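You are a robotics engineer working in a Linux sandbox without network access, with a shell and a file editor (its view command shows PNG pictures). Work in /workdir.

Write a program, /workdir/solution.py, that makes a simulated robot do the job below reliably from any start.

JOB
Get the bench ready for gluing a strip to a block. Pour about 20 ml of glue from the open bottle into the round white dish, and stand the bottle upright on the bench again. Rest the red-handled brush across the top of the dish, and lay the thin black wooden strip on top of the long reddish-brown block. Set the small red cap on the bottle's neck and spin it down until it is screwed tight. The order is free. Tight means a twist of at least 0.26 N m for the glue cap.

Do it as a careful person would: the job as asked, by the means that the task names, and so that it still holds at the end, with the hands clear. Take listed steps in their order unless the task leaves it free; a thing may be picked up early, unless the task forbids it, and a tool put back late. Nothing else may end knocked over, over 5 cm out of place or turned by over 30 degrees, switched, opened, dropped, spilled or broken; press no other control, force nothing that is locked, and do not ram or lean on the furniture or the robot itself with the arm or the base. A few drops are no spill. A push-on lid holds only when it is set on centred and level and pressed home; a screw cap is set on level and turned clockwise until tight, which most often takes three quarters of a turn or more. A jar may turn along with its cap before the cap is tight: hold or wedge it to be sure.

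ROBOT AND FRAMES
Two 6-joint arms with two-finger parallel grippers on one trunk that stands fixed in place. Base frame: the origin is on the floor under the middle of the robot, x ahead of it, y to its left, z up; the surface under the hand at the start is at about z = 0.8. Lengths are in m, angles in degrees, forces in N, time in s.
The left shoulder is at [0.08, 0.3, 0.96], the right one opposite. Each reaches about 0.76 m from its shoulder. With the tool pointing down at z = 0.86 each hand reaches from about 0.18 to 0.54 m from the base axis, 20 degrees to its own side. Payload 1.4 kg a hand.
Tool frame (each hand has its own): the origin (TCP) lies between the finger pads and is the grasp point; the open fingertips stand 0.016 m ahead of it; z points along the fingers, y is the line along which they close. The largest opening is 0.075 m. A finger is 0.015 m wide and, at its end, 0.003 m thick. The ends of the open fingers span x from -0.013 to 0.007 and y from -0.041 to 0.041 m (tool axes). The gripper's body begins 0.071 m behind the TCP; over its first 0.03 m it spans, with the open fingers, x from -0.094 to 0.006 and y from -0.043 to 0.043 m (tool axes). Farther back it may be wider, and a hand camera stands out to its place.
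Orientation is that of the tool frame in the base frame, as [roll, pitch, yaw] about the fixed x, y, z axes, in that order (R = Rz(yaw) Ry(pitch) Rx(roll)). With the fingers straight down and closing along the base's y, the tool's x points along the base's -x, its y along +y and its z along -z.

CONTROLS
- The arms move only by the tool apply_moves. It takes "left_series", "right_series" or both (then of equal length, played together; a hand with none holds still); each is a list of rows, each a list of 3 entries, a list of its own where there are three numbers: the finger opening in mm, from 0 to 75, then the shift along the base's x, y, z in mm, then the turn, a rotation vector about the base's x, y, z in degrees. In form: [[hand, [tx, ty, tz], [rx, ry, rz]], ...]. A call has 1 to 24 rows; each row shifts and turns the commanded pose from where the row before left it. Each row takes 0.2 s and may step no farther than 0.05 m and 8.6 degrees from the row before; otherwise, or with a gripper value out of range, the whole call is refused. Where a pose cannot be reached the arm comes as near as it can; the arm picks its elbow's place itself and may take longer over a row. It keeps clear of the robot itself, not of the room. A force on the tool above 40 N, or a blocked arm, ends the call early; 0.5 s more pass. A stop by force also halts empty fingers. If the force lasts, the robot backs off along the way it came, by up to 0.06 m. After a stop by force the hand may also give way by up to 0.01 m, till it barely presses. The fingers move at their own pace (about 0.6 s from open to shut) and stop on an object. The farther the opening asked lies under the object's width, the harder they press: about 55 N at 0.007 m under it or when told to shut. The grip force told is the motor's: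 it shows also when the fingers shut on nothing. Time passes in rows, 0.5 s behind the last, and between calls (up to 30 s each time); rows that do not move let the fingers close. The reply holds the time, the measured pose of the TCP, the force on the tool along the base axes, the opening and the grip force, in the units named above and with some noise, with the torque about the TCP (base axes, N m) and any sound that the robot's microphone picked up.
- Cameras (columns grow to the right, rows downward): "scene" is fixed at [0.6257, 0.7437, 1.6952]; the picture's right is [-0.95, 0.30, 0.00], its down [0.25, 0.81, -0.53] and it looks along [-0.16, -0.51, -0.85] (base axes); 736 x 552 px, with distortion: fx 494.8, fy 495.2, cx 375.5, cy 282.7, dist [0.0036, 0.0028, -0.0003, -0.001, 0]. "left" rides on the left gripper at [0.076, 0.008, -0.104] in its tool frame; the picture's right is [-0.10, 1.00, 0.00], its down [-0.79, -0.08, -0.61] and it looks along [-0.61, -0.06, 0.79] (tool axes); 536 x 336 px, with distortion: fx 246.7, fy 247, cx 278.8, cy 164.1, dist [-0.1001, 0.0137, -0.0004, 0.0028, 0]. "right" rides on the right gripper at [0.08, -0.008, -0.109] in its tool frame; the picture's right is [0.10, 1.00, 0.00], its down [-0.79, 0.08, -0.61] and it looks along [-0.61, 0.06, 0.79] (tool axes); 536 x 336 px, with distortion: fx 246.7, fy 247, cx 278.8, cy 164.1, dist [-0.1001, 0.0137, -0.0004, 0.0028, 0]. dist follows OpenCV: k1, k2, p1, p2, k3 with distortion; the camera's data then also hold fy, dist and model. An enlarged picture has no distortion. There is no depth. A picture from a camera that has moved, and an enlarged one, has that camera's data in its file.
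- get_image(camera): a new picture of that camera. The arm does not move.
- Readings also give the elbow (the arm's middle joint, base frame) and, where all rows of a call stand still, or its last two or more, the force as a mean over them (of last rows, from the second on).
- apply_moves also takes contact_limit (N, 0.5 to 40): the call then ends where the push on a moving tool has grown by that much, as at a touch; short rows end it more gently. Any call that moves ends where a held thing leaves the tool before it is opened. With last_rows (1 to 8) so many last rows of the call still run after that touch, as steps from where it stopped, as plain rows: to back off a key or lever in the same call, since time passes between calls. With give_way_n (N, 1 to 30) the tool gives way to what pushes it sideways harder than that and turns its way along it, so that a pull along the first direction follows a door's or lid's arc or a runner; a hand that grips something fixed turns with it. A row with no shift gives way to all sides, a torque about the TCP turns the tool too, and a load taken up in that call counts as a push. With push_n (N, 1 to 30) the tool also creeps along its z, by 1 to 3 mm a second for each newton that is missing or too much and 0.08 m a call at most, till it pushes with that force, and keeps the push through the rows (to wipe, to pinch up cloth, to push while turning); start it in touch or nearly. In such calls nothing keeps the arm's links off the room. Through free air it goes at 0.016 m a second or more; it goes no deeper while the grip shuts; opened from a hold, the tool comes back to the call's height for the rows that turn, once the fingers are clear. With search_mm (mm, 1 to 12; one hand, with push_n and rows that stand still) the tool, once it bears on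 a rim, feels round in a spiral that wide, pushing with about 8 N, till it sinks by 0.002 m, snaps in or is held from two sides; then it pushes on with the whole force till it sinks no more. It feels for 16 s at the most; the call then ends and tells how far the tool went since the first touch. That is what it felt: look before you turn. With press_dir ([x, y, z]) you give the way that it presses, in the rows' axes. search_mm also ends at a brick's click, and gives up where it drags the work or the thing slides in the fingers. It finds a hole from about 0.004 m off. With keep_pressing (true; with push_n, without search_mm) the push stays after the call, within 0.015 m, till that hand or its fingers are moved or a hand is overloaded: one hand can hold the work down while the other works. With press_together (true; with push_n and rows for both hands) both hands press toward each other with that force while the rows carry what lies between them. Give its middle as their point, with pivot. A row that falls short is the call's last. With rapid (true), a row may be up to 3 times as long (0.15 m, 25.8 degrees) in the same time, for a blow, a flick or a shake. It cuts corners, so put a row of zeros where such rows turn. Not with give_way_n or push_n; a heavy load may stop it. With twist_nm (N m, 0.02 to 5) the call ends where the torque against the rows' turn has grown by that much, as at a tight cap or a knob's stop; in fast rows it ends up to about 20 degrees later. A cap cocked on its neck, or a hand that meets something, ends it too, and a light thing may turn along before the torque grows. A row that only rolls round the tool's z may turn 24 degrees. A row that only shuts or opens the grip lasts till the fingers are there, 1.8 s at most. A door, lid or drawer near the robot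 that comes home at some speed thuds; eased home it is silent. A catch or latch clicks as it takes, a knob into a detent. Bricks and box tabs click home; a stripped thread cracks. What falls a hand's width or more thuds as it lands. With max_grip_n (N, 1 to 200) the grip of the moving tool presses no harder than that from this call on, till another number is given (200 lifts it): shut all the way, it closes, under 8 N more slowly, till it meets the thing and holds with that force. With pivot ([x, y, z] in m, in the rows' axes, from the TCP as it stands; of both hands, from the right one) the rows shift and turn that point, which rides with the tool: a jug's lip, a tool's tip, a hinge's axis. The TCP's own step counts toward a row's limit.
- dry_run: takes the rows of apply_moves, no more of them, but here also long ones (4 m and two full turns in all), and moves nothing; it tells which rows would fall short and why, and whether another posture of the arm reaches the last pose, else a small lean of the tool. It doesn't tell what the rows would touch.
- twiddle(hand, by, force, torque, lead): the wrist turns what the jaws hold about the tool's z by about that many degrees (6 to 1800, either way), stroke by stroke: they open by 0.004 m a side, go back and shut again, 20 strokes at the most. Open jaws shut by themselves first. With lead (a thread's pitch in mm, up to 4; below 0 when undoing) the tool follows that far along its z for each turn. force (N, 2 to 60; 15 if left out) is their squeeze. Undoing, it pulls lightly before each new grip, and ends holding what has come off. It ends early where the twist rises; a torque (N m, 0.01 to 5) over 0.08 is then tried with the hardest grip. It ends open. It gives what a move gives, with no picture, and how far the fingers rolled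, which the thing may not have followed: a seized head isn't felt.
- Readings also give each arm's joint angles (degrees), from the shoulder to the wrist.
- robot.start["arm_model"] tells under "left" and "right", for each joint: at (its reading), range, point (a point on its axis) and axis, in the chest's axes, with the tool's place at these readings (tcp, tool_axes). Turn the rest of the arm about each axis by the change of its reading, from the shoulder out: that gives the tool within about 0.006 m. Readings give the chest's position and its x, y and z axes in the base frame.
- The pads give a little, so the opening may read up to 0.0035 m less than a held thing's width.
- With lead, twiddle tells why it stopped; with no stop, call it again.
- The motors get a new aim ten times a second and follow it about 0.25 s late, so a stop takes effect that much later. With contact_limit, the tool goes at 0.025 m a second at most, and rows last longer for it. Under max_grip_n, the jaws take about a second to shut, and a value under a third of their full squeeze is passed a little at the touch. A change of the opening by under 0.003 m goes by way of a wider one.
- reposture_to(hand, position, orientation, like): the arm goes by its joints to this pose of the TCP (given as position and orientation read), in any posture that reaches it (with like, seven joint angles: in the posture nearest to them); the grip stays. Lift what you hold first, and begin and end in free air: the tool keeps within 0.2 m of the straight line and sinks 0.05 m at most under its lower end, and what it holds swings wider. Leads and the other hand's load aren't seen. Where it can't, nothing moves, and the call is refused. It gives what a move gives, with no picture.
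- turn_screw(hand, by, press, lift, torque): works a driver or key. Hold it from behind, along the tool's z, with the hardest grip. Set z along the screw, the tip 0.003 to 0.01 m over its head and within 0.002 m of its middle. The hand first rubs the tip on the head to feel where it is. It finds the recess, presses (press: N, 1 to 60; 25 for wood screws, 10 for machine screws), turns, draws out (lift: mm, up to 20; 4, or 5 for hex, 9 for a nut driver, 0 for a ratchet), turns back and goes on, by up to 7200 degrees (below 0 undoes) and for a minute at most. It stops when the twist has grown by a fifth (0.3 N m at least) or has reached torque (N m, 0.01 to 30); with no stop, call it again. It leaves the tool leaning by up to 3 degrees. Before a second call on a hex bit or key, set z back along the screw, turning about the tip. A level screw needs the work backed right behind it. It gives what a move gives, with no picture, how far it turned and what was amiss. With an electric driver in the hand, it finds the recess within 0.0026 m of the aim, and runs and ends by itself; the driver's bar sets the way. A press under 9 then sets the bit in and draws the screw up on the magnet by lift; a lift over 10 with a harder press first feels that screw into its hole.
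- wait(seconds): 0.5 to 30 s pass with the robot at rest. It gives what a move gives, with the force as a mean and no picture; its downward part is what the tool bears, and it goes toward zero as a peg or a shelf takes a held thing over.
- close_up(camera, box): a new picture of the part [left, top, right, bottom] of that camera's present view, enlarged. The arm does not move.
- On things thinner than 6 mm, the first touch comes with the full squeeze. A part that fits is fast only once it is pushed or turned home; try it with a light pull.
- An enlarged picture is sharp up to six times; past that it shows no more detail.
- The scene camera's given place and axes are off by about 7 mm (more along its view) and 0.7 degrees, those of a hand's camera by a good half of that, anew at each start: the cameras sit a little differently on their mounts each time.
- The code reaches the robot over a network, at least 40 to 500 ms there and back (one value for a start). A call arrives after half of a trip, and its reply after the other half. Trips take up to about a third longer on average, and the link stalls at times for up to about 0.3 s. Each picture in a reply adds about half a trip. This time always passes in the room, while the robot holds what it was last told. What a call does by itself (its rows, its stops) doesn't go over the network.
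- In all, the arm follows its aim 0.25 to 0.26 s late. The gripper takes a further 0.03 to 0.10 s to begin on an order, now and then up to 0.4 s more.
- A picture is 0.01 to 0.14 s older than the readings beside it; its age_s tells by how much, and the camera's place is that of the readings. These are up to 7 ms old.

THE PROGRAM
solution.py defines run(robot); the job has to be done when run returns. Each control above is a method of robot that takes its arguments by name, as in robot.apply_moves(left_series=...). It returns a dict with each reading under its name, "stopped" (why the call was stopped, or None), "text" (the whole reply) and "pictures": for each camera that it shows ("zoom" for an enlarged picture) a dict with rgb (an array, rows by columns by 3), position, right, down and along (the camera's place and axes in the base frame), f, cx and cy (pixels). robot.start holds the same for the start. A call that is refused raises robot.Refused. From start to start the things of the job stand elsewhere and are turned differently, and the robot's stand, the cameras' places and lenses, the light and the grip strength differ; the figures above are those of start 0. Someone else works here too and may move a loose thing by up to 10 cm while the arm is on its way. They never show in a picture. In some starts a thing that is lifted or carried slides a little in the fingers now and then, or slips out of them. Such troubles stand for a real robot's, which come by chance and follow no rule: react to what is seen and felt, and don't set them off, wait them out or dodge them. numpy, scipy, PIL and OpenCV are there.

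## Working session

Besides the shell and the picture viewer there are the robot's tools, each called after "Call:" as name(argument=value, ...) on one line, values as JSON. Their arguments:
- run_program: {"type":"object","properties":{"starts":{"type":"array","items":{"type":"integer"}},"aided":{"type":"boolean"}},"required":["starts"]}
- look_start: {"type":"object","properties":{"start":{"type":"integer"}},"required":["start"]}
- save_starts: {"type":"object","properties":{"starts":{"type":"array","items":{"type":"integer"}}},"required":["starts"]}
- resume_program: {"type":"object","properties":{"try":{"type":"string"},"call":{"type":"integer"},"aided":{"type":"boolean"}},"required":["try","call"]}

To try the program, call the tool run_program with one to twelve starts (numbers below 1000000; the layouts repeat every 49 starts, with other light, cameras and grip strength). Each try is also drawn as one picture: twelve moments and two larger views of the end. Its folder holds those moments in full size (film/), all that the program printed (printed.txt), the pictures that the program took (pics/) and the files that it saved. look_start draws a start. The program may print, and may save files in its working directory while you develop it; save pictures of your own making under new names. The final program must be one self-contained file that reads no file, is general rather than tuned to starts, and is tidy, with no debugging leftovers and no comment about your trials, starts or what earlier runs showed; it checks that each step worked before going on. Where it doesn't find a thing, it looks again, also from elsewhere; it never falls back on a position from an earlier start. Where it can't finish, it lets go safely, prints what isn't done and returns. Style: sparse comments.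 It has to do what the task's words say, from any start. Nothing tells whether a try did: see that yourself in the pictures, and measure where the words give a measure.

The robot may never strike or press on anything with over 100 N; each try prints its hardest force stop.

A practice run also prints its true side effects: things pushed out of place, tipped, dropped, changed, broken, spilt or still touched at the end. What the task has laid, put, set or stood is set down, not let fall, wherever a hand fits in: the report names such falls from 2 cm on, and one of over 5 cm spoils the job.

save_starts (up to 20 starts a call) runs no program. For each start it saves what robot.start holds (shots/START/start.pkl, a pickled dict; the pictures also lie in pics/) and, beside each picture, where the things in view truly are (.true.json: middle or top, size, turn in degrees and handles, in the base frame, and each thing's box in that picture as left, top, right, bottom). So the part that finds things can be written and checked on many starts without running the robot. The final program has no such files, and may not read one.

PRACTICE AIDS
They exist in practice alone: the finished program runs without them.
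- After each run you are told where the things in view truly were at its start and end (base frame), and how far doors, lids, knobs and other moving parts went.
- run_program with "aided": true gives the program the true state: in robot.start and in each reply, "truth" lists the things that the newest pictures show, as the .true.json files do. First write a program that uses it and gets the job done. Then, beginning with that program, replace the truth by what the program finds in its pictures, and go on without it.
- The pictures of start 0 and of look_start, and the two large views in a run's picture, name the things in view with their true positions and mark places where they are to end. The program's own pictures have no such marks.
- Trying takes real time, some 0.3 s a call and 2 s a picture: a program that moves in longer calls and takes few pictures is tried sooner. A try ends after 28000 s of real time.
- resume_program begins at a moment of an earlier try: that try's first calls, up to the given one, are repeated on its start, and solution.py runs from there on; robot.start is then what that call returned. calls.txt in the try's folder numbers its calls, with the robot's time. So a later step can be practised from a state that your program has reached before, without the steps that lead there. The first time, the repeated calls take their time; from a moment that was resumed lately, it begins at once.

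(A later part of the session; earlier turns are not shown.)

```bash
cd /workdir; ls -la src dev; wc -l src/*.py; cat dev/build.sh; cat src/a_geom.py src/b_view.py
```

```text
dev:
total 15384
drwxr-xr-x 2 agent agent    4096 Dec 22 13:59 .
drwxr-xr-x 9 agent agent    4096 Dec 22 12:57 ..
-rw-r--r-- 1 agent agent     825 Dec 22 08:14 ba1.py
-rw-r--r-- 1 agent agent    2338 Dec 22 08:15 ba2.py
-rw-r--r-- 1 agent agent    1128 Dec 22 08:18 ba3.py
-rw-r--r-- 1 agent agent  307843 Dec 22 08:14 ba_005_start0.pkl
-rw-r--r-- 1 agent agent  302179 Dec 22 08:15 ba_005_start1.pkl
-rwxr-xr-x 1 agent agent     274 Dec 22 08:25 build.sh
-rw-r--r-- 1 agent agent    3477 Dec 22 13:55 cal.py
-rw-r--r-- 1 agent agent     670 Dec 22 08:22 chk_body.py
-rw-r--r-- 1 agent agent    2623 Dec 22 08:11 colors.py
-rw-r--r-- 1 agent agent    2519 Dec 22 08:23 design.py
-rw-r--r-- 1 agent agent    2616 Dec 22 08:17 det1.py
-rw-r--r-- 1 agent agent    1093 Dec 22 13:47 det2.py
-rw-r--r-- 1 agent agent    1822 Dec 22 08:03 fit1.py
-rw-r--r-- 1 agent agent   30383 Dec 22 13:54 found.pkl
-rw-r--r-- 1 agent agent    3431 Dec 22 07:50 kin0.py
-rw-r--r-- 1 agent agent     214 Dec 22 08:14 lib.py
-rw-r--r-- 1 agent agent 3124137 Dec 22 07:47 m0.png
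-rw-r--r-- 1 agent agent 3196284 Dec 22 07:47 m12.png
-rw-r--r-- 1 agent agent 3135525 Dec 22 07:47 m24.png
-rw-r--r-- 1 agent agent 1067463 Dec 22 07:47 m36.png
-rw-r--r-- 1 agent agent    1166 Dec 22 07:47 mont.py
-rw-r--r-- 1 agent agent    2396 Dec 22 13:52 off.py
-rw-r--r-- 1 agent agent     888 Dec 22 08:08 rect.py
-rw-r--r-- 1 agent agent   11754 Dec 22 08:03 reg.txt
-rw-r--r-- 1 agent agent     883 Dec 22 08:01 reg1.py
-rw-r--r-- 1 agent agent  225183 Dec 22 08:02 reg_005_start0.pkl
-rw-r--r-- 1 agent agent  227690 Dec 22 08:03 reg_005_start1.pkl
-rw-r--r-- 1 agent agent    1437 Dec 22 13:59 shape.py
-rw-r--r-- 1 agent agent     496 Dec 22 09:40 sheet.py
-rw-r--r-- 1 agent agent     453 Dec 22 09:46 t1.py
-rw-r--r-- 1 agent agent    1737 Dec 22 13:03 t2.py
-rw-r--r-- 1 agent agent     261 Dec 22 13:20 t3.py
-rw-r--r-- 1 agent agent     992 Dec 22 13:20 t4.py
-rw-r--r-- 1 agent agent     632 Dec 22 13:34 t5.py
-rw-r--r-- 1 agent agent     554 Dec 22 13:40 t6.py
-rw-r--r-- 1 agent agent    1197 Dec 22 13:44 t7.py
-rw-r--r-- 1 agent agent    1205 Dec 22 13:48 t8.py
-rw-r--r-- 1 agent agent     502 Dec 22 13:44 t9.py
-rw-r--r-- 1 agent agent    3532 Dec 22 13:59 tools.py
-rw-r--r-- 1 agent agent 1952953 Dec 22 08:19 v.png
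-rw-r--r-- 1 agent agent 1988048 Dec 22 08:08 v2.png
-rw-r--r-- 1 agent agent    3381 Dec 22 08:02 vis0.py
-rw-r--r-- 1 agent agent    1491 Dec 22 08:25 x1.py
-rw-r--r-- 1 agent agent    2433 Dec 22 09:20 x2.py
-rw-r--r-- 1 agent agent    2866 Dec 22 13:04 x3.py
-rw-r--r-- 1 agent agent    1519 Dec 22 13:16 x4.py
-rw-r--r-- 1 agent agent    1350 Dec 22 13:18 x5.py
-rw-r--r-- 1 agent agent     935 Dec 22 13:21 x6.py
-rw-r--r-- 1 agent agent    2983 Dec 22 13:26 x7.py
-rw-r--r-- 1 agent agent     466 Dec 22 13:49 x8.py

src:
total 76
drwxr-xr-x 2 agent agent  4096 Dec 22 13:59 .
drwxr-xr-x 9 agent agent  4096 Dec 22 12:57 ..
-rw-r--r-- 1 agent agent  5868 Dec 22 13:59 a_geom.py
-rw-r--r-- 1 agent agent 10809 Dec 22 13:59 b_view.py
-rw-r--r-- 1 agent agent  3605 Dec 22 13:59 c_body.py
-rw-r--r-- 1 agent agent 13342 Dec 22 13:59 d_things.py
-rw-r--r-- 1 agent agent 11265 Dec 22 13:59 e_rig.py
-rw-r--r-- 1 agent agent 12372 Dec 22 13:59 f_eyes.py
  197 src/a_geom.py
  220 src/b_view.py
   69 src/c_body.py
  233 src/d_things.py
  242 src/e_rig.py
  220 src/f_eyes.py
 1181 total
#!/bin/bash
# build.sh [experiment]: solution.py = src parts (+ dev tools + experiment)
cd /workdir
if [ -z "$1" ]; then cat src/[a-z]_*.py > solution.py; else cat src/[a-y]_*.py dev/tools.py dev/$1.py > solution.py; fi
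python -m py_compile solution.py && wc -l solution.py
"""Pour glue into the dish, cap the bottle, lay the strip on the block and rest the brush on the dish.

The arms' readings are off by degrees, so the bench's cork is mapped first and every
hand picture is located on that map. Things are found by fitting their shapes to the pictures.
"""
import copy

import cv2
import numpy as np
from scipy.optimize import least_squares
from scipy.spatial.distance import cdist
from scipy.spatial.transform import Rotation

DEG = np.pi / 180
BENCH = 0.8
UP = np.array([0.0, 0.0, 1.0])


class Trouble(Exception):
    """A step could not be done as planned."""


# ---------------------------------------------------------------- geometry

def turn(axis, angle):
    angle = np.asarray(angle, float)
    i, j = (axis + 1) % 3, (axis + 2) % 3
    R = np.zeros(angle.shape + (3, 3))
    R[..., axis, axis] = 1
    R[..., i, i] = R[..., j, j] = np.cos(angle)
    R[..., j, i] = np.sin(angle)
    R[..., i, j] = -R[..., j, i]
    return R


def rx(angle):
    return turn(0, angle)


def ry(angle):
    return turn(1, angle)


def rz(angle):
    return turn(2, angle)


def pose(R=np.eye(3), p=(0, 0, 0)):
    R, p = np.asarray(R, float), np.asarray(p, float)
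    T = np.zeros(np.broadcast_shapes(R.shape[:-2], p.shape[:-1]) + (4, 4))
    T[..., :3, :3], T[..., :3, 3], T[..., 3, 3] = R, p, 1
    return T


def inv(T):
    R = np.swapaxes(T[..., :3, :3], -1, -2)
    return pose(R, -(R @ T[..., :3, 3:])[..., 0])


def carry(T, points):
    return np.asarray(points) @ np.swapaxes(T[..., :3, :3], -1, -2) + T[..., None, :3, 3]


def shifted(T, by):
    return pose(p=by) @ T


def rotvec(R):
    return Rotation.from_matrix(R).as_rotvec()


def spin(vector):
    return Rotation.from_rotvec(vector).as_matrix()


def nudge(x):
    return pose(spin(x[..., 3:]), x[..., :3])


def gap(A, B):
    """Distance and angle between poses."""
    trace = np.einsum("...ij,...ij", A[..., :3, :3], B[..., :3, :3])
    return (np.linalg.norm(A[..., :3, 3] - B[..., :3, 3], axis=-1),
            np.arccos(np.clip((trace - 1) / 2, -1, 1)))


def blend(A, B, t):
    t = np.asarray(t, float)[:, None]
    R = spin(t * rotvec(B[:3, :3] @ A[:3, :3].T)) @ A[:3, :3]
    return pose(R, A[:3, 3] + t * (B[:3, 3] - A[:3, 3]))


def standing(x, y, yaw=0.0, z=BENCH):
    x, y, z = np.broadcast_arrays(x, y, z)
    return pose(rz(yaw), np.stack([x, y, z], -1))


def heading(T):
    return np.arctan2(T[..., 1, 0], T[..., 0, 0])


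def lean(T):
    return np.arccos(np.clip(T[..., 2, 2], -1, 1))


def wrap(angle):
    return (angle + np.pi) % (2 * np.pi) - np.pi


def unit(v):
    return v / np.maximum(np.linalg.norm(v, axis=-1, keepdims=True), 1e-12)


def mesh(*axes):
    return [a.ravel() for a in np.meshgrid(*axes, indexing="ij")]


def solve(misfit, spread, rounds=6):
    """Gauss-Newton for unknowns of a given spread about zero; large misfits count less in later rounds."""
    x = np.zeros(len(spread))
    for k in range(rounds):
        errors = misfit(x)
        weight = (1 + (k > 1) * (errors / 2) ** 2) ** -0.5
        slopes = np.array([misfit(x + step) - errors for step in np.diag(spread * 1e-3)]) * weight * 1e3
        x = x - spread * np.linalg.solve(slopes @ slopes.T + np.eye(len(x)), slopes @ (errors * weight) + x / spread)
    return x


def pointing(azimuth, tilt, side=0.0):
    """Tool axes: fingers down, swung by tilt toward azimuth (camera behind for tilt > 0)."""
    return rz(azimuth) @ rx(side) @ ry(np.pi - np.asarray(tilt, float))


# ---------------------------------------------------------------- kinematics

SIDE = {"left": 1, "right": -1}
UPPER_ARM, FOREARM, WRIST, ELBOW_BEND = 0.264, 0.2522, 0.074, 13.76 * DEG
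TOOL = np.array([0.044, 0.0, 0.1665])
LOW = np.array([-110, -85, 24, -88, -88, -118]) * DEG
HIGH = np.array([110, 115, 172, 88, 88, 118]) * DEG


def arm_base(hand):
    return np.array([0.06, 0.3 * SIDE[hand], 0.96])


def links(hand, q):
    """Shoulder, elbow, wrist pitch joint, wrist centre, wrist link axes and tool pose."""
    q = np.moveaxis(np.asarray(q, float), -1, 0)
    R = rz(q[0])
    shoulder = arm_base(hand) + 0.02 * R[..., 0]
    elbow = shoulder + UPPER_ARM * (R @ ry(q[1]))[..., 2]
    pitch = elbow + FOREARM * (R @ ry(q[1] + q[2] - ELBOW_BEND))[..., 2]
    W = R @ ry(q[1] + q[2] + q[3])
    centre = pitch + WRIST * W[..., 2]
    R = W @ rx(q[4]) @ rz(q[5])
    return shoulder, elbow, pitch, centre, W, pose(R, centre + R @ TOOL)


def fk(hand, q):
    return links(hand, q)[-1]


def ik(hand, T):
    """Joint angles; out of reach, the elbow comes out straight and so beyond its limit."""
    w = T[..., :3, 3] - T[..., :3, :3] @ TOOL - arm_base(hand)
    q0 = np.arctan2(w[..., 1], w[..., 0])
    M = rz(-q0) @ T[..., :3, :3]
    s = np.arctan2(M[..., 0, 2], M[..., 2, 2])
    s = np.where(s < -np.pi / 2, s + 2 * np.pi, s)
    r = np.hypot(w[..., 0], w[..., 1]) - 0.02 - WRIST * np.sin(s)
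    z = w[..., 2] - WRIST * np.cos(s)
    c = np.clip((r * r + z * z - UPPER_ARM ** 2 - FOREARM ** 2) / (2 * UPPER_ARM * FOREARM), -1, 1)
    e = np.arccos(c)
    q1 = np.arctan2(r, z) - np.arctan2(FOREARM * np.sin(e), UPPER_ARM + FOREARM * c)
    q2 = e + ELBOW_BEND
    return np.stack([q0, q1, q2, s - q1 - q2, -np.arcsin(np.clip(M[..., 1, 2], -1, 1)),
                     np.arctan2(M[..., 1, 0], M[..., 1, 1])], -1)


def slack(q):
    return np.minimum(q - LOW, HIGH - q).min(-1)


def read_pose(reply, hand):
    R = Rotation.from_euler("xyz", reply[hand + "_orientation"], degrees=True).as_matrix()
    return pose(R, reply[hand + "_position"])


def read_joints(reply, hand):
    q = ik(hand, read_pose(reply, hand))
    if q[2] > ELBOW_BEND + 6 * DEG and abs(q[4]) < 84 * DEG:
        return q
    a, s = np.array(reply[hand + "_joint angles"])[[0, 1, 3, 4, 5, 6]] * DEG, -SIDE[hand]
    return np.array([s * a[0], a[1], a[2], a[3], s * (a[4] - np.pi / 2), s * a[5]])


# ---------------------------------------------------------------- pictures

def ramp(x, zero, one):
    return np.clip((x - zero) / (one - zero), 0, 1)


def sample(image, uv):
    flat = np.asarray(uv, np.float32).reshape(-1, 2)
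    count = len(flat)
    flat = np.vstack([flat, np.zeros((-count % 512 or 512, 2), np.float32)]).reshape(-1, 512, 2)
    out = cv2.remap(image, flat, None, cv2.INTER_LINEAR, borderMode=cv2.BORDER_REPLICATE)
    return out.reshape((-1,) + image.shape[2:])[:count].reshape(uv.shape[:-1] + image.shape[2:])


def fill(shape, polygons):
    mask = np.zeros(shape, np.uint8)
    for polygon in polygons:
        points = np.clip(polygon, -2e4, 2e4).astype(np.float32)
        cv2.fillConvexPoly(mask, np.round(cv2.convexHull(points) * 8).astype(np.int32), 1, shift=3)
    return mask


def grow(mask, pixels):
    size = 2 * abs(int(pixels)) + 1
    kernel = cv2.getStructuringElement(cv2.MORPH_ELLIPSE, (size, size))
    return (cv2.dilate if pixels > 0 else cv2.erode)(mask.astype(np.uint8), kernel) > 0


def camera_pose(picture):
    u, _, vt = np.linalg.svd(np.array([picture["right"], picture["down"], picture["along"]], float).T)
    return pose(u @ vt, picture["position"])


class View:
    """A picture with its lens and the best estimate of where it was taken."""

    def __init__(self, picture, T, cork=None):
        self.rgb = np.asarray(picture["rgb"])
        self.shape = self.rgb.shape[:2]
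        self.f = np.array([picture["f"], picture.get("fy", picture["f"])], float)
        self.c = np.array([picture["cx"], picture["cy"]], float) - 0.5
        self.dist = np.array(picture.get("dist", np.zeros(5)), float)
        self.T = T
        self.hidden = np.zeros(self.shape, bool)
        self.located = False
        smooth = cv2.GaussianBlur(self.rgb.astype(np.float32), (0, 0), 0.8) + 4
        self.tone = np.dstack([np.log(smooth[..., 0] / smooth[..., 1]), np.log(smooth[..., 1] / smooth[..., 2]),
                               np.log(smooth.mean(-1))])
        self.cork = self.cork_tone() if cork is None else cork
        self.maps = {}

    def cork_tone(self):
        tone = self.tone[::3, ::3].reshape(-1, 3)
        tone = tone[(tone[:, 0] > 0.05) & (tone[:, 0] < 0.5) & (tone[:, 1] > 0.24) & (tone[:, 1] < 0.7)]
        return np.median(tone, 0) if len(tone) > 300 else np.array([0.27, 0.41, 4.6], np.float32)

    def colour(self, name):
        """How much each pixel looks like a material, judged against the cork."""
        if name not in self.maps:
            self.maps[name] = COLOURS[name](*np.moveaxis(self.tone - self.cork, -1, 0)).astype(np.float32)
        return self.maps[name]

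    def contrast(self):
        """The picture with its differences in hue from the cork raised above those in light."""
        if "contrast" not in self.maps:
            cork = unit(np.exp([self.cork[0], 0, -self.cork[1]]))
            self.maps["contrast"] = (self.rgb @ (4 * np.eye(3) - 3 * np.outer(cork, cork))).astype(np.float32)
        return self.maps["contrast"]

    def without(self, mask):
        view = copy.copy(self)
        view.hidden = self.hidden | mask
        return view

    def project(self, points):
        local = (np.asarray(points) - self.T[:3, 3]) @ self.T[:3, :3]
        depth = np.maximum(local[..., 2], 1e-3)
        x, y = local[..., 0] / depth, local[..., 1] / depth
        if self.dist.any():
            k1, k2, p1, p2, k3 = self.dist
            r2 = np.minimum(x * x + y * y, 3.0)
            k = 1 + r2 * (k1 + r2 * (k2 + r2 * k3))
            u, v = np.clip(x, -2, 2), np.clip(y, -2, 2)
            x, y = x * k + 2 * p1 * u * v + p2 * (r2 + 2 * u * u), y * k + p1 * (r2 + 2 * v * v) + 2 * p2 * u * v
        return np.stack([x, y], -1) * self.f + self.c

    def rays(self, uv):
        xy = (np.asarray(uv, float).reshape(-1, 1, 2) - self.c) / self.f
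        if self.dist.any():
            xy = cv2.undistortPoints(xy, np.eye(3), self.dist)
        return np.c_[xy[:, 0], np.ones(len(xy))]

    def inside(self, uv, border=1):
        return ((uv >= border) & (uv <= np.array(self.shape[::-1]) - 1 - border)).all(-1)

    def shows(self, uv, border=1):
        pixel = np.clip(np.round(uv), 0, np.array(self.shape[::-1]) - 1).astype(int)
        return self.inside(uv, border) & ~self.hidden[pixel[..., 1], pixel[..., 0]]

    def depth(self, points):
        return (points - self.T[:3, 3]) @ self.T[:3, 2]

    def scale(self, point):
        """Pixels per metre at a point."""
        return self.f[0] / max(self.depth(point), 0.03)

    def frame(self, points):
        """A box in the picture's shape that holds the points, enlarged six times at most."""
        uv, size = self.project(points), np.array(self.shape[::-1])
        half = size * np.clip((np.ptp(uv, axis=0) / size).max(), 1 / 6, 1) / 2
        middle = np.clip((uv.min(0) + uv.max(0)) / 2, half, size - half)
        return np.r_[middle - half, middle + half].round().astype(int).tolist()


def on_plane(T, rays, z=BENCH):
    d = rays @ T[:3, :3].T
    return T[:3, 3] + d * ((z - T[2, 3]) / np.minimum(d[:, 2], -1e-3))[:, None]


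COLOURS = {
    "cork": lambda a, b, l: ramp(abs(a), 0.13, 0.07) * ramp(b, -0.22, -0.12) * ramp(b, 0.3, 0.2),
    "red": lambda a, b, l: ramp(a, 0.16, 0.36) * ramp(b, -0.05, -0.14),
    "maroon": lambda a, b, l: ramp(a, -0.17, -0.07) * ramp(a, 0.45, 0.32) * ramp(b, -0.2, -0.3),
    "ebony": lambda a, b, l: ramp(a, -0.04, -0.13) * ramp(b, -0.14, -0.26) * ramp(l, 1.1, 0.6),
    "shade": lambda a, b, l: ramp(l, -0.7, -1.1),
    "black": lambda a, b, l: ramp(a, -0.02, -0.1) * ramp(b, -0.08, -0.18) * ramp(l, -0.1, -0.5),
    "grey": lambda a, b, l: ramp(a, -0.06, -0.15) * ramp(a, -0.5, -0.42) * ramp(b, -0.12, -0.22),
    "label": lambda a, b, l: ramp(a, -0.035, -0.095),
    "cream": lambda a, b, l: ramp(a, -0.04, -0.1) * ramp(a, -0.36, -0.26) * ramp(b, -0.26, -0.16),
}


class BenchMap:
    """The cork's grain seen from above, a millimetre to a cell."""
    ORIGIN, CELL, SHAPE = np.array([0.1, -0.8]), 0.001, (900, 1720)
    HALF = 17

    def __init__(self):
        self.grain = np.zeros(self.SHAPE, np.float32)
        self.known = np.zeros(self.SHAPE, bool)

    def flatten(self, view, reach):
        height, width = view.shape
        u, v = mesh(np.linspace(0, width - 1, 12), np.linspace(0, height - 1, 12))
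        seen = on_plane(view.T, view.rays(np.c_[u, v]))[:, :2]
        seen = np.clip(seen, view.T[:2, 3] - reach, view.T[:2, 3] + reach)
        low = np.clip((seen.min(0) - self.ORIGIN) / self.CELL, 0, np.array(self.SHAPE) - 60).astype(int)
        high = np.clip((seen.max(0) - self.ORIGIN) / self.CELL, low + 60, self.SHAPE).astype(int)
        i, j = np.mgrid[low[0]:high[0], low[1]:high[1]]
        points = np.dstack([self.ORIGIN[0] + i * self.CELL, self.ORIGIN[1] + j * self.CELL, np.full(i.shape, BENCH)])
        uv = view.project(points).astype(np.float32)
        away = points - view.T[:3, 3]
        distance = np.linalg.norm(away, axis=-1)
        good = view.inside(uv) & (distance < reach) & (-away[..., 2] > 0.24 * distance)
        cork = cv2.GaussianBlur(view.colour("cork") * ~view.hidden, (0, 0), 1)
        weight = grow(good & (cv2.remap(cork, uv, None, cv2.INTER_LINEAR) > 0.6), -3).astype(np.float32)
        fine = max(view.scale(points[good].mean(0)) * self.CELL if good.any() else 1, 0.6)
        light = cv2.GaussianBlur(np.log(view.rgb.sum(-1, dtype=np.float32) + 10), (0, 0), 0.5 * fine)
        light = cv2.remap(light, uv, None, cv2.INTER_LINEAR)

        def mean(image, sigma):
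            return cv2.GaussianBlur(image * weight, (0, 0), sigma) / (cv2.GaussianBlur(weight, (0, 0), sigma) + 1e-3)
        grain = mean(light, 1) - mean(light, 5)
        return low, grain / (np.sqrt(mean(grain * grain, 7)) + 2e-3) * weight, weight > 0

    def add(self, view, reach):
        (i, j), grain, good = self.flatten(view, reach)
        area = np.s_[i:i + grain.shape[0], j:j + grain.shape[1]]
        fresh = good & ~self.known[area]
        self.grain[area][fresh] = grain[fresh]
        self.known[area] |= good

    def match(self, view, search):
        """Rays of the view and the map's points that show the same grain."""
        low, grain, good = self.flatten(view, 0.5)
        h, far = self.HALF, self.HALF + search
        cover = cv2.blur(good.astype(np.float32), (2 * h + 1, 2 * h + 1), borderType=cv2.BORDER_CONSTANT)
        stride = int(np.clip(np.sqrt((cover > 0.8).sum() / 90), 9, 40))
        pairs = []
        for i, j in np.argwhere(cover[::stride, ::stride] > 0.8) * stride:
            m, n = low + (i, j)
            if min(i, j) < h or i + h >= good.shape[0] or j + h >= good.shape[1]:
                continue
            if min(m, n) < far or m + far >= self.SHAPE[0] or n + far >= self.SHAPE[1]:
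                continue
            c = cv2.matchTemplate(self.grain[m - far:m + far + 1, n - far:n + far + 1] + 1e-2,
                                  grain[i - h:i + h + 1, j - h:j + h + 1], cv2.TM_CCORR_NORMED)
            _, peak, _, (x, y) = cv2.minMaxLoc(c)
            if peak > 0.5 and 0 < x < 2 * search and 0 < y < 2 * search:
                dy = 0.5 * (c[y - 1, x] - c[y + 1, x]) / min(c[y - 1, x] - 2 * peak + c[y + 1, x], -1e-6)
                dx = 0.5 * (c[y, x - 1] - c[y, x + 1]) / min(c[y, x - 1] - 2 * peak + c[y, x + 1], -1e-6)
                pairs.append([m, n, m + y + dy - search, n + x + dx - search])
        if len(pairs) < 10:
            return None
        here, there = (self.ORIGIN + np.array(pairs).reshape(-1, 2, 2) * self.CELL).transpose(1, 0, 2)
        inliers = cv2.findHomography(here, there, cv2.RANSAC, 0.0025 if search > 8 else 0.001, maxIters=4000)[1]
        if inliers is None or inliers.sum() < max(10, 0.3 * len(here)):
            return None
        keep = inliers[:, 0] > 0
        here, there = (np.c_[p[keep], np.full(keep.sum(), BENCH)] for p in (here, there))
        rays = (here - view.T[:3, 3]) @ view.T[:3, :3]
        return rays / rays[:, 2:], there

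    def locate(self, view, search):
        """Correct the view's pose; returns the matches, or None and leaves it as it was."""
        guess = view.T
        trust = np.repeat([0.2 / (search * self.CELL), 0.07 / (search * self.CELL)], 3)
        for radius in (search, 5) if search < 20 else (search, 8, 4):
            found = self.match(view, radius)
            if found is None:
                view.T = guess
                return None
            rays, points = found
            fit = least_squares(lambda x: np.r_[(on_plane(guess @ nudge(x), rays) - points)[:, :2].ravel() * 1e3,
                                                x * trust * 10], np.zeros(6), x_scale=0.01, loss="soft_l1", f_scale=0.5)
            view.T = guess @ nudge(fit.x)
        view.located = True
        return found
```

```bash
cd /workdir; cat src/c_body.py src/d_things.py
```

```text
# ---------------------------------------------------------------- the robot's shape

# Slices of a finger: z, far edge in x, thickness. Its near edge is at x = 0.007.
FINGER = np.array([[16, -7, 3], [8, -15, 4.5], [0, -23, 6], [-8, -31, 8.5], [-19, -42, 13], [-32, -56, 19],
                   [-46, -94, 25], [-64, -94, 25]]) / 1000
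TIP = np.array([0.0065, 0.0017, 0.0157])


def box(x, y, z):
    return np.stack(mesh(x, y, z), -1) / 1000


def gripper_parts(opening):
    """Convex pieces of the hand in the tool frame."""
    parts = [box([-94, 4], [-46, 46], [-88, -64]), box([-76, -12], [-31, 31], [-200, -88]),
             box([-94, 7], [-opening * 500 - 25, opening * 500 + 25], [-72, -57])]
    for side in (1, -1):
        slices = [[[x, side * (opening / 2 + y), z] for x in (0.007, far) for y in (0, thick)] for z, far, thick in FINGER]
        parts += [np.array(a + b) for a, b in zip(slices, slices[1:])]
    return parts


def gripper_spheres(opening, lens):
    """Rows of centre and radius that cover the hand and its camera, the fingertips first."""
    spheres = []
    for z, far, thick in FINGER:
        count = int((0.007 - far) / (0.007 + 0.2 * (0.016 - z))) + 2
        spheres += [[x, side * (opening / 2 + y), z, 0] for side in (1, -1) for x in np.linspace(far, 0.007, count)
                    for y in ((0, thick) if z < 0.01 else (thick / 2,))]
    spheres += [[x, y, -0.076, 0.012] for x in (-0.08, -0.055, -0.03, -0.006) for y in (-0.036, -0.012, 0.012, 0.036)]
    spheres += [[-0.044, 0, z, 0.031] for z in (-0.105, -0.13, -0.155, -0.178)] + [[-0.082, 0, -0.1, 0.018]]
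    spheres += [[x, 0, -0.12, 0.011] for x in (0.0, 0.02, 0.04, 0.06)]
    return np.array(spheres + [[*(lens + [0.007, 0, -0.009]), 0.019]])


def link_spheres(hand, q):
    """Centres (per posture) and radii that cover the arm from the wrist to the shoulder."""
    shoulder, elbow, pitch, centre, W, _ = links(hand, q)
    motor = -W[..., 0]
    spheres = [(centre + 0.05 * motor, 0.035), (centre + 0.066 * motor, 0.035), ((centre + pitch) / 2, 0.036), (pitch, 0.042)]
    spheres += [(elbow + t * (pitch - elbow), 0.046) for t in (0, 0.2, 0.4, 0.6, 0.8)]
    spheres += [(shoulder + t * (elbow - shoulder), 0.045) for t in (0.66, 0.33)]
    return np.stack([centre for centre, _ in spheres], -2), [radius for _, radius in spheres]


def find_fingertips(views, expected):
    """Pixels of the two open fingertips: what stays dark while the cork passes behind."""
    warm = []
    for view in views:
        level = view.rgb[..., 0].astype(np.float32) - view.rgb[..., 2]
        cork = view.colour("cork")
        around = cv2.GaussianBlur(level * cork, (0, 0), 12) / (cv2.GaussianBlur(cork, (0, 0), 12) + 0.01)
        near = cv2.GaussianBlur(cork, (0, 0), 12) > 0.15
        warm.append(np.where(near, np.clip(level / np.maximum(around, 15), 0, 1), np.nan).astype(np.float32))
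    warm = np.sort(np.nan_to_num(warm), 0)[-2 if len(views) > 2 else -1:].mean(0)
    tips = []
    for u, v in np.round(expected).astype(int):
        patch = cv2.resize(warm[v - 30:v + 45, u - 35:u + 35], None, fx=4, fy=4, interpolation=cv2.INTER_CUBIC)
        count, labels, stats, _ = cv2.connectedComponentsWithStats((patch < 0.5).astype(np.uint8))
        if count < 2:
            return None
        rows, columns = np.nonzero(labels == 1 + np.argmax(stats[1:, 4]))
        top = rows <= rows.min() + 5
        if rows.min() == 0 or np.ptp(columns[top]) > 40:
            return None
        tips.append([u - 35 + (columns[top].mean() - 1.5) / 4, v - 30 + (rows.min() - 2) / 4])
    return np.array(tips)


# ---------------------------------------------------------------- the things

def lathe(*rings, count=28):
    angle = np.arange(count) * 2 * np.pi / count
    return np.vstack([np.c_[r * np.cos(angle), r * np.sin(angle), np.full(count, z)] for r, z in rings]) / 1000


def slab(outline, z):
    return np.array([[x, side * y, h] for x, y in outline for side in (1, -1) for h in z]) / 1000


def facing_up(x, y, z):
    points = box(x, y, [z])
    return points, np.tile(UP, (len(points), 1))


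def facing_out(*rings, rise=0.0):
    points = lathe(*rings, count=14)
    return points, unit(unit(points * [1, 1, 0]) + rise * UP)


def sides(x, y, z):
    along, across = np.linspace(-0.8, 0.8, 5) * x, np.linspace(-0.8, 0.8, 5) * y
    return (np.vstack([box(along, [-y], [z]), box(along, [y], [z]), box([-x], across, [z]), box([x], across, [z])]),
            np.repeat([[0, -1.0, 0], [0, 1, 0], [-1, 0, 0], [1, 0, 0]], 5, 0))


def outward(view, T, points, tangents):
    """Pixels of points on a closed curve and its outward normals in the picture."""
    uv = view.project(carry(T, points))
    along = unit(view.project(carry(T, points + 1e-3 * tangents)) - uv)
    normal = np.c_[along[:, 1], -along[:, 0]]
    return uv, normal * np.sign((normal * (uv - uv.mean(0))).sum(1))[:, None]


def summit(merit, height, steps):
    """Per row, the middle of the peak of height around the best merit, and the index of that."""
    best = np.clip(np.argmax(merit, 1), 3, merit.shape[1] - 4)
    row, around = np.arange(len(best)), best[:, None] + np.arange(-3, 4)
    top = height[row[:, None], around]
    weight = np.maximum(top - 0.6 * top.max(1, keepdims=True), 0) + 1e-6
    return (weight * steps[around]).sum(1) / weight.sum(1), (row, best)


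class Thing:
    """Convex parts (for outlines), colour probes (for finding) and a size; x is its length."""

    def __init__(self, name, size, symmetry, parts, probes, seed, ring=None):
        self.name, self.size, self.symmetry = name, np.array(size) / 1000, symmetry * DEG
        self.parts, self.probes, self.ring = parts, probes, ring
        self.seed = seed[0], np.array(seed[1]) / 1000
        self.round = symmetry == 0
        self.T = self.support = None
        x, y, z = size[0] / 2, size[1] / 2, size[2]
        self.fence = facing_out((x + 5, 0)) if self.round else sides(x + 5, y + 5, 0)
        self.skin = np.vstack([part for _, part in parts]) if self.round else box(
            np.linspace(-x, x, int(x / 7) + 1), [-y, y], [0, z])

    @property
    def place(self):
        return self.T[:3, 3]

    def distance(self, points, T=None):
        local = carry(inv(self.T if T is None else T), points)
        height = abs(local[..., 2] - self.size[2] / 2) - self.size[2] / 2
        if self.round:
            radius = self.size[0] / 2
            if self.name == "bottle":
                radius = np.interp(local[..., 2], [0.07, 0.091], [radius, 0.0145])
            out = [np.hypot(local[..., 0], local[..., 1]) - radius, height]
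        else:
            out = [abs(local[..., 0]) - self.size[0] / 2, abs(local[..., 1]) - self.size[1] / 2, height]
        return np.linalg.norm(np.maximum(out, 0), axis=0) + np.minimum(np.max(out, 0), 0)

    def silhouette(self, view, T=None):
        T = self.T if T is None else T
        if view.depth(carry(T, self.skin)).min() < 0.02:
            return np.zeros(view.shape, bool)
        return fill(view.shape, [view.project(carry(T, part)) for _, part in self.parts]) > 0

    def score(self, view, poses, ground=None):
        """How well the colours fit at each pose, and how much of the thing is in sight there."""
        def probe(points, normals, image, cull=True):
            world = carry(poses, points)
            uv = view.project(world)
            front = (unit(view.T[:3, 3] - world) * carry(pose(poses[:, :3, :3]), normals)).sum(-1) > 0.15
            front |= not cull
            return sample(image, uv), front & view.shows(uv), front

        total, shown, count = np.ones(len(poses)), 0, 0
        for colour, (points, normals) in self.probes:
            value, seen, front = probe(points, normals, view.colour(colour))
            total *= np.where(seen.any(1), (value * seen).sum(1) / np.maximum(seen.sum(1), 1) + 0.02, 0.7)
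            shown, count = shown + seen.sum(1), count + front.sum(1)
        total **= 1 / len(self.probes)
        if ground is not None:
            points, normals = self.fence
            low, seen_low, _ = probe(points, normals, ground, False)
            high, seen_high, _ = probe(points + self.size * UP, normals, ground, False)
            free = np.where(seen_low & seen_high, 0.15 + 0.85 * np.maximum(low, high), 0.8)
            total *= free.mean(1) ** 2
        return total, shown / np.maximum(count, 1)

    def edges(self, view, T, reach):
        """Rows of model point, image normal and the edge seen near it; and how many were sought."""
        span = (reach * view.scale(carry(T, self.size * UP / 2)[0]) + 5.5) // 1
        steps = np.arange(-span, span + 0.1, 0.5)
        bias = np.exp(-0.5 * (steps[6:-6] / span) ** 2)
        outlines = [view.project(carry(T, part)).astype(np.float32) for _, part in self.parts]
        hulls = [cv2.convexHull(uv, returnPoints=False)[:, 0] for uv in outlines]
        rows, count = [np.zeros((0, 7))], 0
        for k, ((colour, part), hull) in enumerate(zip(self.parts, hulls)):
            a, b = part[hull], part[np.roll(hull, -1)]
            length = np.linalg.norm(outlines[k][np.roll(hull, -1)] - outlines[k][hull], axis=1)
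            at = np.r_[0, np.cumsum(length)]
            where = np.linspace(0, at[-1], int(np.clip(at[-1] / 3, 24, 110)), endpoint=False) + 0.01
            i = np.clip(np.searchsorted(at, where) - 1, 0, len(a) - 1)
            points = a[i] + ((where - at[i]) / np.maximum(length[i], 1e-6))[:, None] * (b[i] - a[i])
            uv, normal = outward(view, T, points, unit(b[i] - a[i]))
            keep = view.shows(uv, 3) & view.shows(uv + 3 * normal) & view.shows(uv - 3 * normal)
            for j, other in enumerate(hulls):
                if j != k:
                    keep &= [cv2.pointPolygonTest(outlines[j][other], p, True) < -2 for p in (uv + 2.5 * normal).tolist()]
            if keep.any():
                line = uv[keep, None] + steps[:, None] * normal[keep, None]
                seen, own = sample(view.contrast(), line), sample(view.colour(colour), line)
                if self.name in ("block", "strip", "cap"):
                    own = np.maximum(own, sample(view.colour("shade"), line))
                slope = np.linalg.norm(seen[:, 8:-4] - seen[:, 4:-8], axis=-1)
                sharp = slope * (own[:, :-12] + 0.05) * view.shows(line[:, 6:-6])
                found, best = summit(sharp * (1.15 - own[:, 12:]) * bias, slope, steps[6:-6])
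                rows.append(np.c_[points[keep], normal[keep], uv[keep] + found[:, None] * normal[keep]][sharp[best] > 16])
                count += keep.sum()
        if self.ring and view.scale(carry(T, self.size * UP)[0]) > 1100:
            points = lathe(self.ring, count=72)
            uv, normal = outward(view, T, points, unit(np.cross(UP, points)))
            keep = view.shows(uv, 3) & (unit(points[:, :2]) @ unit(carry(inv(T), view.T[:3, 3])[0, :2]) > -0.1)
            if keep.any():
                red = sample(view.tone[..., 0], uv[keep, None] + steps[:, None] * normal[keep, None])
                red = red[:, 6:-6] - red.min(1, keepdims=True)
                found, best = summit(red * bias, red, steps[6:-6])
                rows.append(np.c_[points[keep], normal[keep], uv[keep] + found[:, None] * normal[keep]][red[best] > 0.15])
                count += keep.sum()
        return np.vstack(rows), count

    def refine(self, views, place, prior, reaches=(0.005, 0.002, 0.001)):
        """Fit place(x) to the outline; prior holds the spread of each unknown. Returns pose and support."""
        x, support = np.zeros(len(prior)), 0.0
        for reach in reaches:
            data = [(view, *self.edges(view, place(x), reach)) for view in views]
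            if sum(len(rows) for _, rows, _ in data) < 10:
                return place(x), 0.0

            def misfit(x):
                T = place(x)
                return np.concatenate([((view.project(carry(T, rows[:, :3])) - rows[:, 5:]) * rows[:, 3:5]).sum(1)
                                       / max(1, view.scale(T[:3, 3]) * 0.0005) for view, rows, _ in data] + [x / prior])
            fit = least_squares(misfit, x, x_scale=np.asarray(prior), loss="cauchy" if reach < 0.003 else "soft_l1",
                                f_scale=0.8, xtol=1e-3, ftol=1e-4)
            x = fit.x
            support = (abs(fit.fun[:-len(x)]) < 1.6).sum() / sum(count for _, _, count in data)
        return place(x), support

    def fit_flat(self, views, start, reaches=(0.007, 0.004, 0.002, 0.001)):
        return self.refine(views, lambda x: start @ standing(x[0], x[1], x[2], 0),
                           [0.02, 0.02, 1e-3 if self.round else 0.3], reaches)

    def find(self, view, low, high, z, ground):
        """The best pose lying flat at height z between two corners, with its merit; None if unseen."""
        colour, seed = self.seed
        v, u = np.nonzero((view.colour(colour) > 0.5) & ~view.hidden)
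        if len(u) < 12:
            return None
        thin = np.random.default_rng(0).permutation(len(u))[:20000]
        spots = on_plane(view.T, view.rays(np.c_[u, v][thin]), z + seed[2])[:, :2]
        spots = spots[(spots > low + seed[0]).all(1) & (spots < high - seed[0]).all(1)]
        if not len(spots):
            return None
        cell = 0.004 if self.size[1] < 0.04 else 0.006
        if self.name == "felt":
            spots = (spots[::len(spots) // 1500 + 1, None] + box([-35, -18, 0, 18, 35], [-35, -18, 0, 18, 35], [0])[:, :2]).reshape(-1, 2)
        spots = np.unique(np.round(spots / cell), axis=0)[:, None] * cell
        yaw = np.arange(0, max(self.symmetry - 1e-6, 1e-6), 9 * DEG)
        centres = spots[::len(spots) * len(yaw) // 30000 + 1] - seed[0] * np.c_[np.cos(yaw), np.sin(yaw)]
        poses = standing(centres[..., 0], centres[..., 1], yaw, z).reshape(-1, 4, 4)
        if len(poses) > 3000:
            rough = view.project(carry(poses, self.probes[0][1][0][::2]))
            poses = poses[np.argsort(-sample(view.colour(self.probes[0][0]), rough).mean(1))[:6000]]
        score, shown = self.score(view, poses, ground)
        score *= ramp(shown, 0.2, 0.7)
        best = None
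        for _ in range(3):
            k = np.argmax(score)
            if score[k] < 0.25 or best and score[k] < best[1] ** 2:
                break
            score[np.linalg.norm(poses[:, :2, 3] - poses[k, :2, 3], axis=1) < 0.025] = 0
            T, support = self.fit_flat([view], poses[k])
            fit, sight = self.score(view, T[None], ground)
            merit = np.sqrt(fit[0]) * support * ramp(sight[0], 0.2, 0.7)
            if best is None or merit > best[1]:
                best = T, merit
        return best if best and best[1] > 0.35 else None


def make_things():
    """The things, tall and large ones first."""
    bulb = [(-82.5, 3), (-80, 8), (-75, 12.5), (-66, 15), (-56, 14), (-38, 10)]
    things = [
        Thing("bottle", (53, 53, 114), 0,
              [("label", lathe((25.5, 1), (26.5, 4), (26.5, 70), (24.5, 75), (14, 88))), ("label", lathe((11.5, 88), (11.5, 114)))],
              [("cream", facing_out((23, 77), (18, 83), rise=0.8)), ("label", facing_out((26.5, 15), (26.5, 35), (26.5, 58))),
               ("cream", facing_out((11.5, 97), (11.5, 108)))], ("cream", (0, 0, 80)), ring=(14.3, 88)),
        Thing("dish", (69, 69, 35), 0, [("grey", lathe((31, 0.5), (33, 4), (34.5, 28), (34.5, 33), (33, 35)))],
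              [("grey", (lathe((31.5, 35), (18, 35), count=14), np.tile(UP, (28, 1)))), ("grey", facing_out((33, 8), (33.5, 22)))],
              ("grey", (0, 0, 35))),
        Thing("block", (195, 60, 18), 180, [("maroon", box([-97.5, 97.5], [-30, 30], [0, 18]))],
              [("maroon", facing_up(np.linspace(-90, 90, 7), [-23, 0, 23], 18))], ("maroon", (0, 0, 18))),
        Thing("brush", (165, 30, 16), 360,
              [("red", slab(bulb, [4, 12])), ("red", slab([(-40, 10), (-8, 10.5)], [4, 12])),
               ("grey", slab([(-8, 13), (28, 13)], [2, 14])), ("black", slab([(28, 13), (82.5, 14)], [2, 13]))],
              [("red", facing_up([-76, -58, -48, -38, -28, -16], [-5, 0, 5], 12)), ("grey", facing_up([0, 10, 20], [-7, 0, 7], 14)),
               ("black", facing_up([38, 55, 72], [-7, 0, 7], 13))], ("red", (-45, 0, 12))),
        Thing("cap", (29, 29, 24), 0, [("red", lathe((14.5, 0), (14.5, 22.5), (13.5, 24)))],
              [("red", (lathe((11, 24), (5, 24), count=8), np.tile(UP, (16, 1)))), ("red", facing_out((14.5, 4), (14.5, 14)))],
              ("red", (0, 0, 20))),
        Thing("strip", (89, 20, 7), 180, [("ebony", box([-44.5, 44.5], [-10, 10], [0, 7]))],
              [("ebony", facing_up(np.linspace(-40, 40, 7), [-6, 0, 6], 7))], ("ebony", (0, 0, 7))),
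        Thing("felt", (70, 50, 30), 180, [("grey", box([-35, 35], [-25, 25], [0, 8]))],
              [("grey", sides(35, 25, 4)), ("cork", facing_up([-22, 0, 22], [-14, 14], 30))], ("grey", (0, 0, 4))),
    ]
    return {thing.name: thing for thing in things}
```

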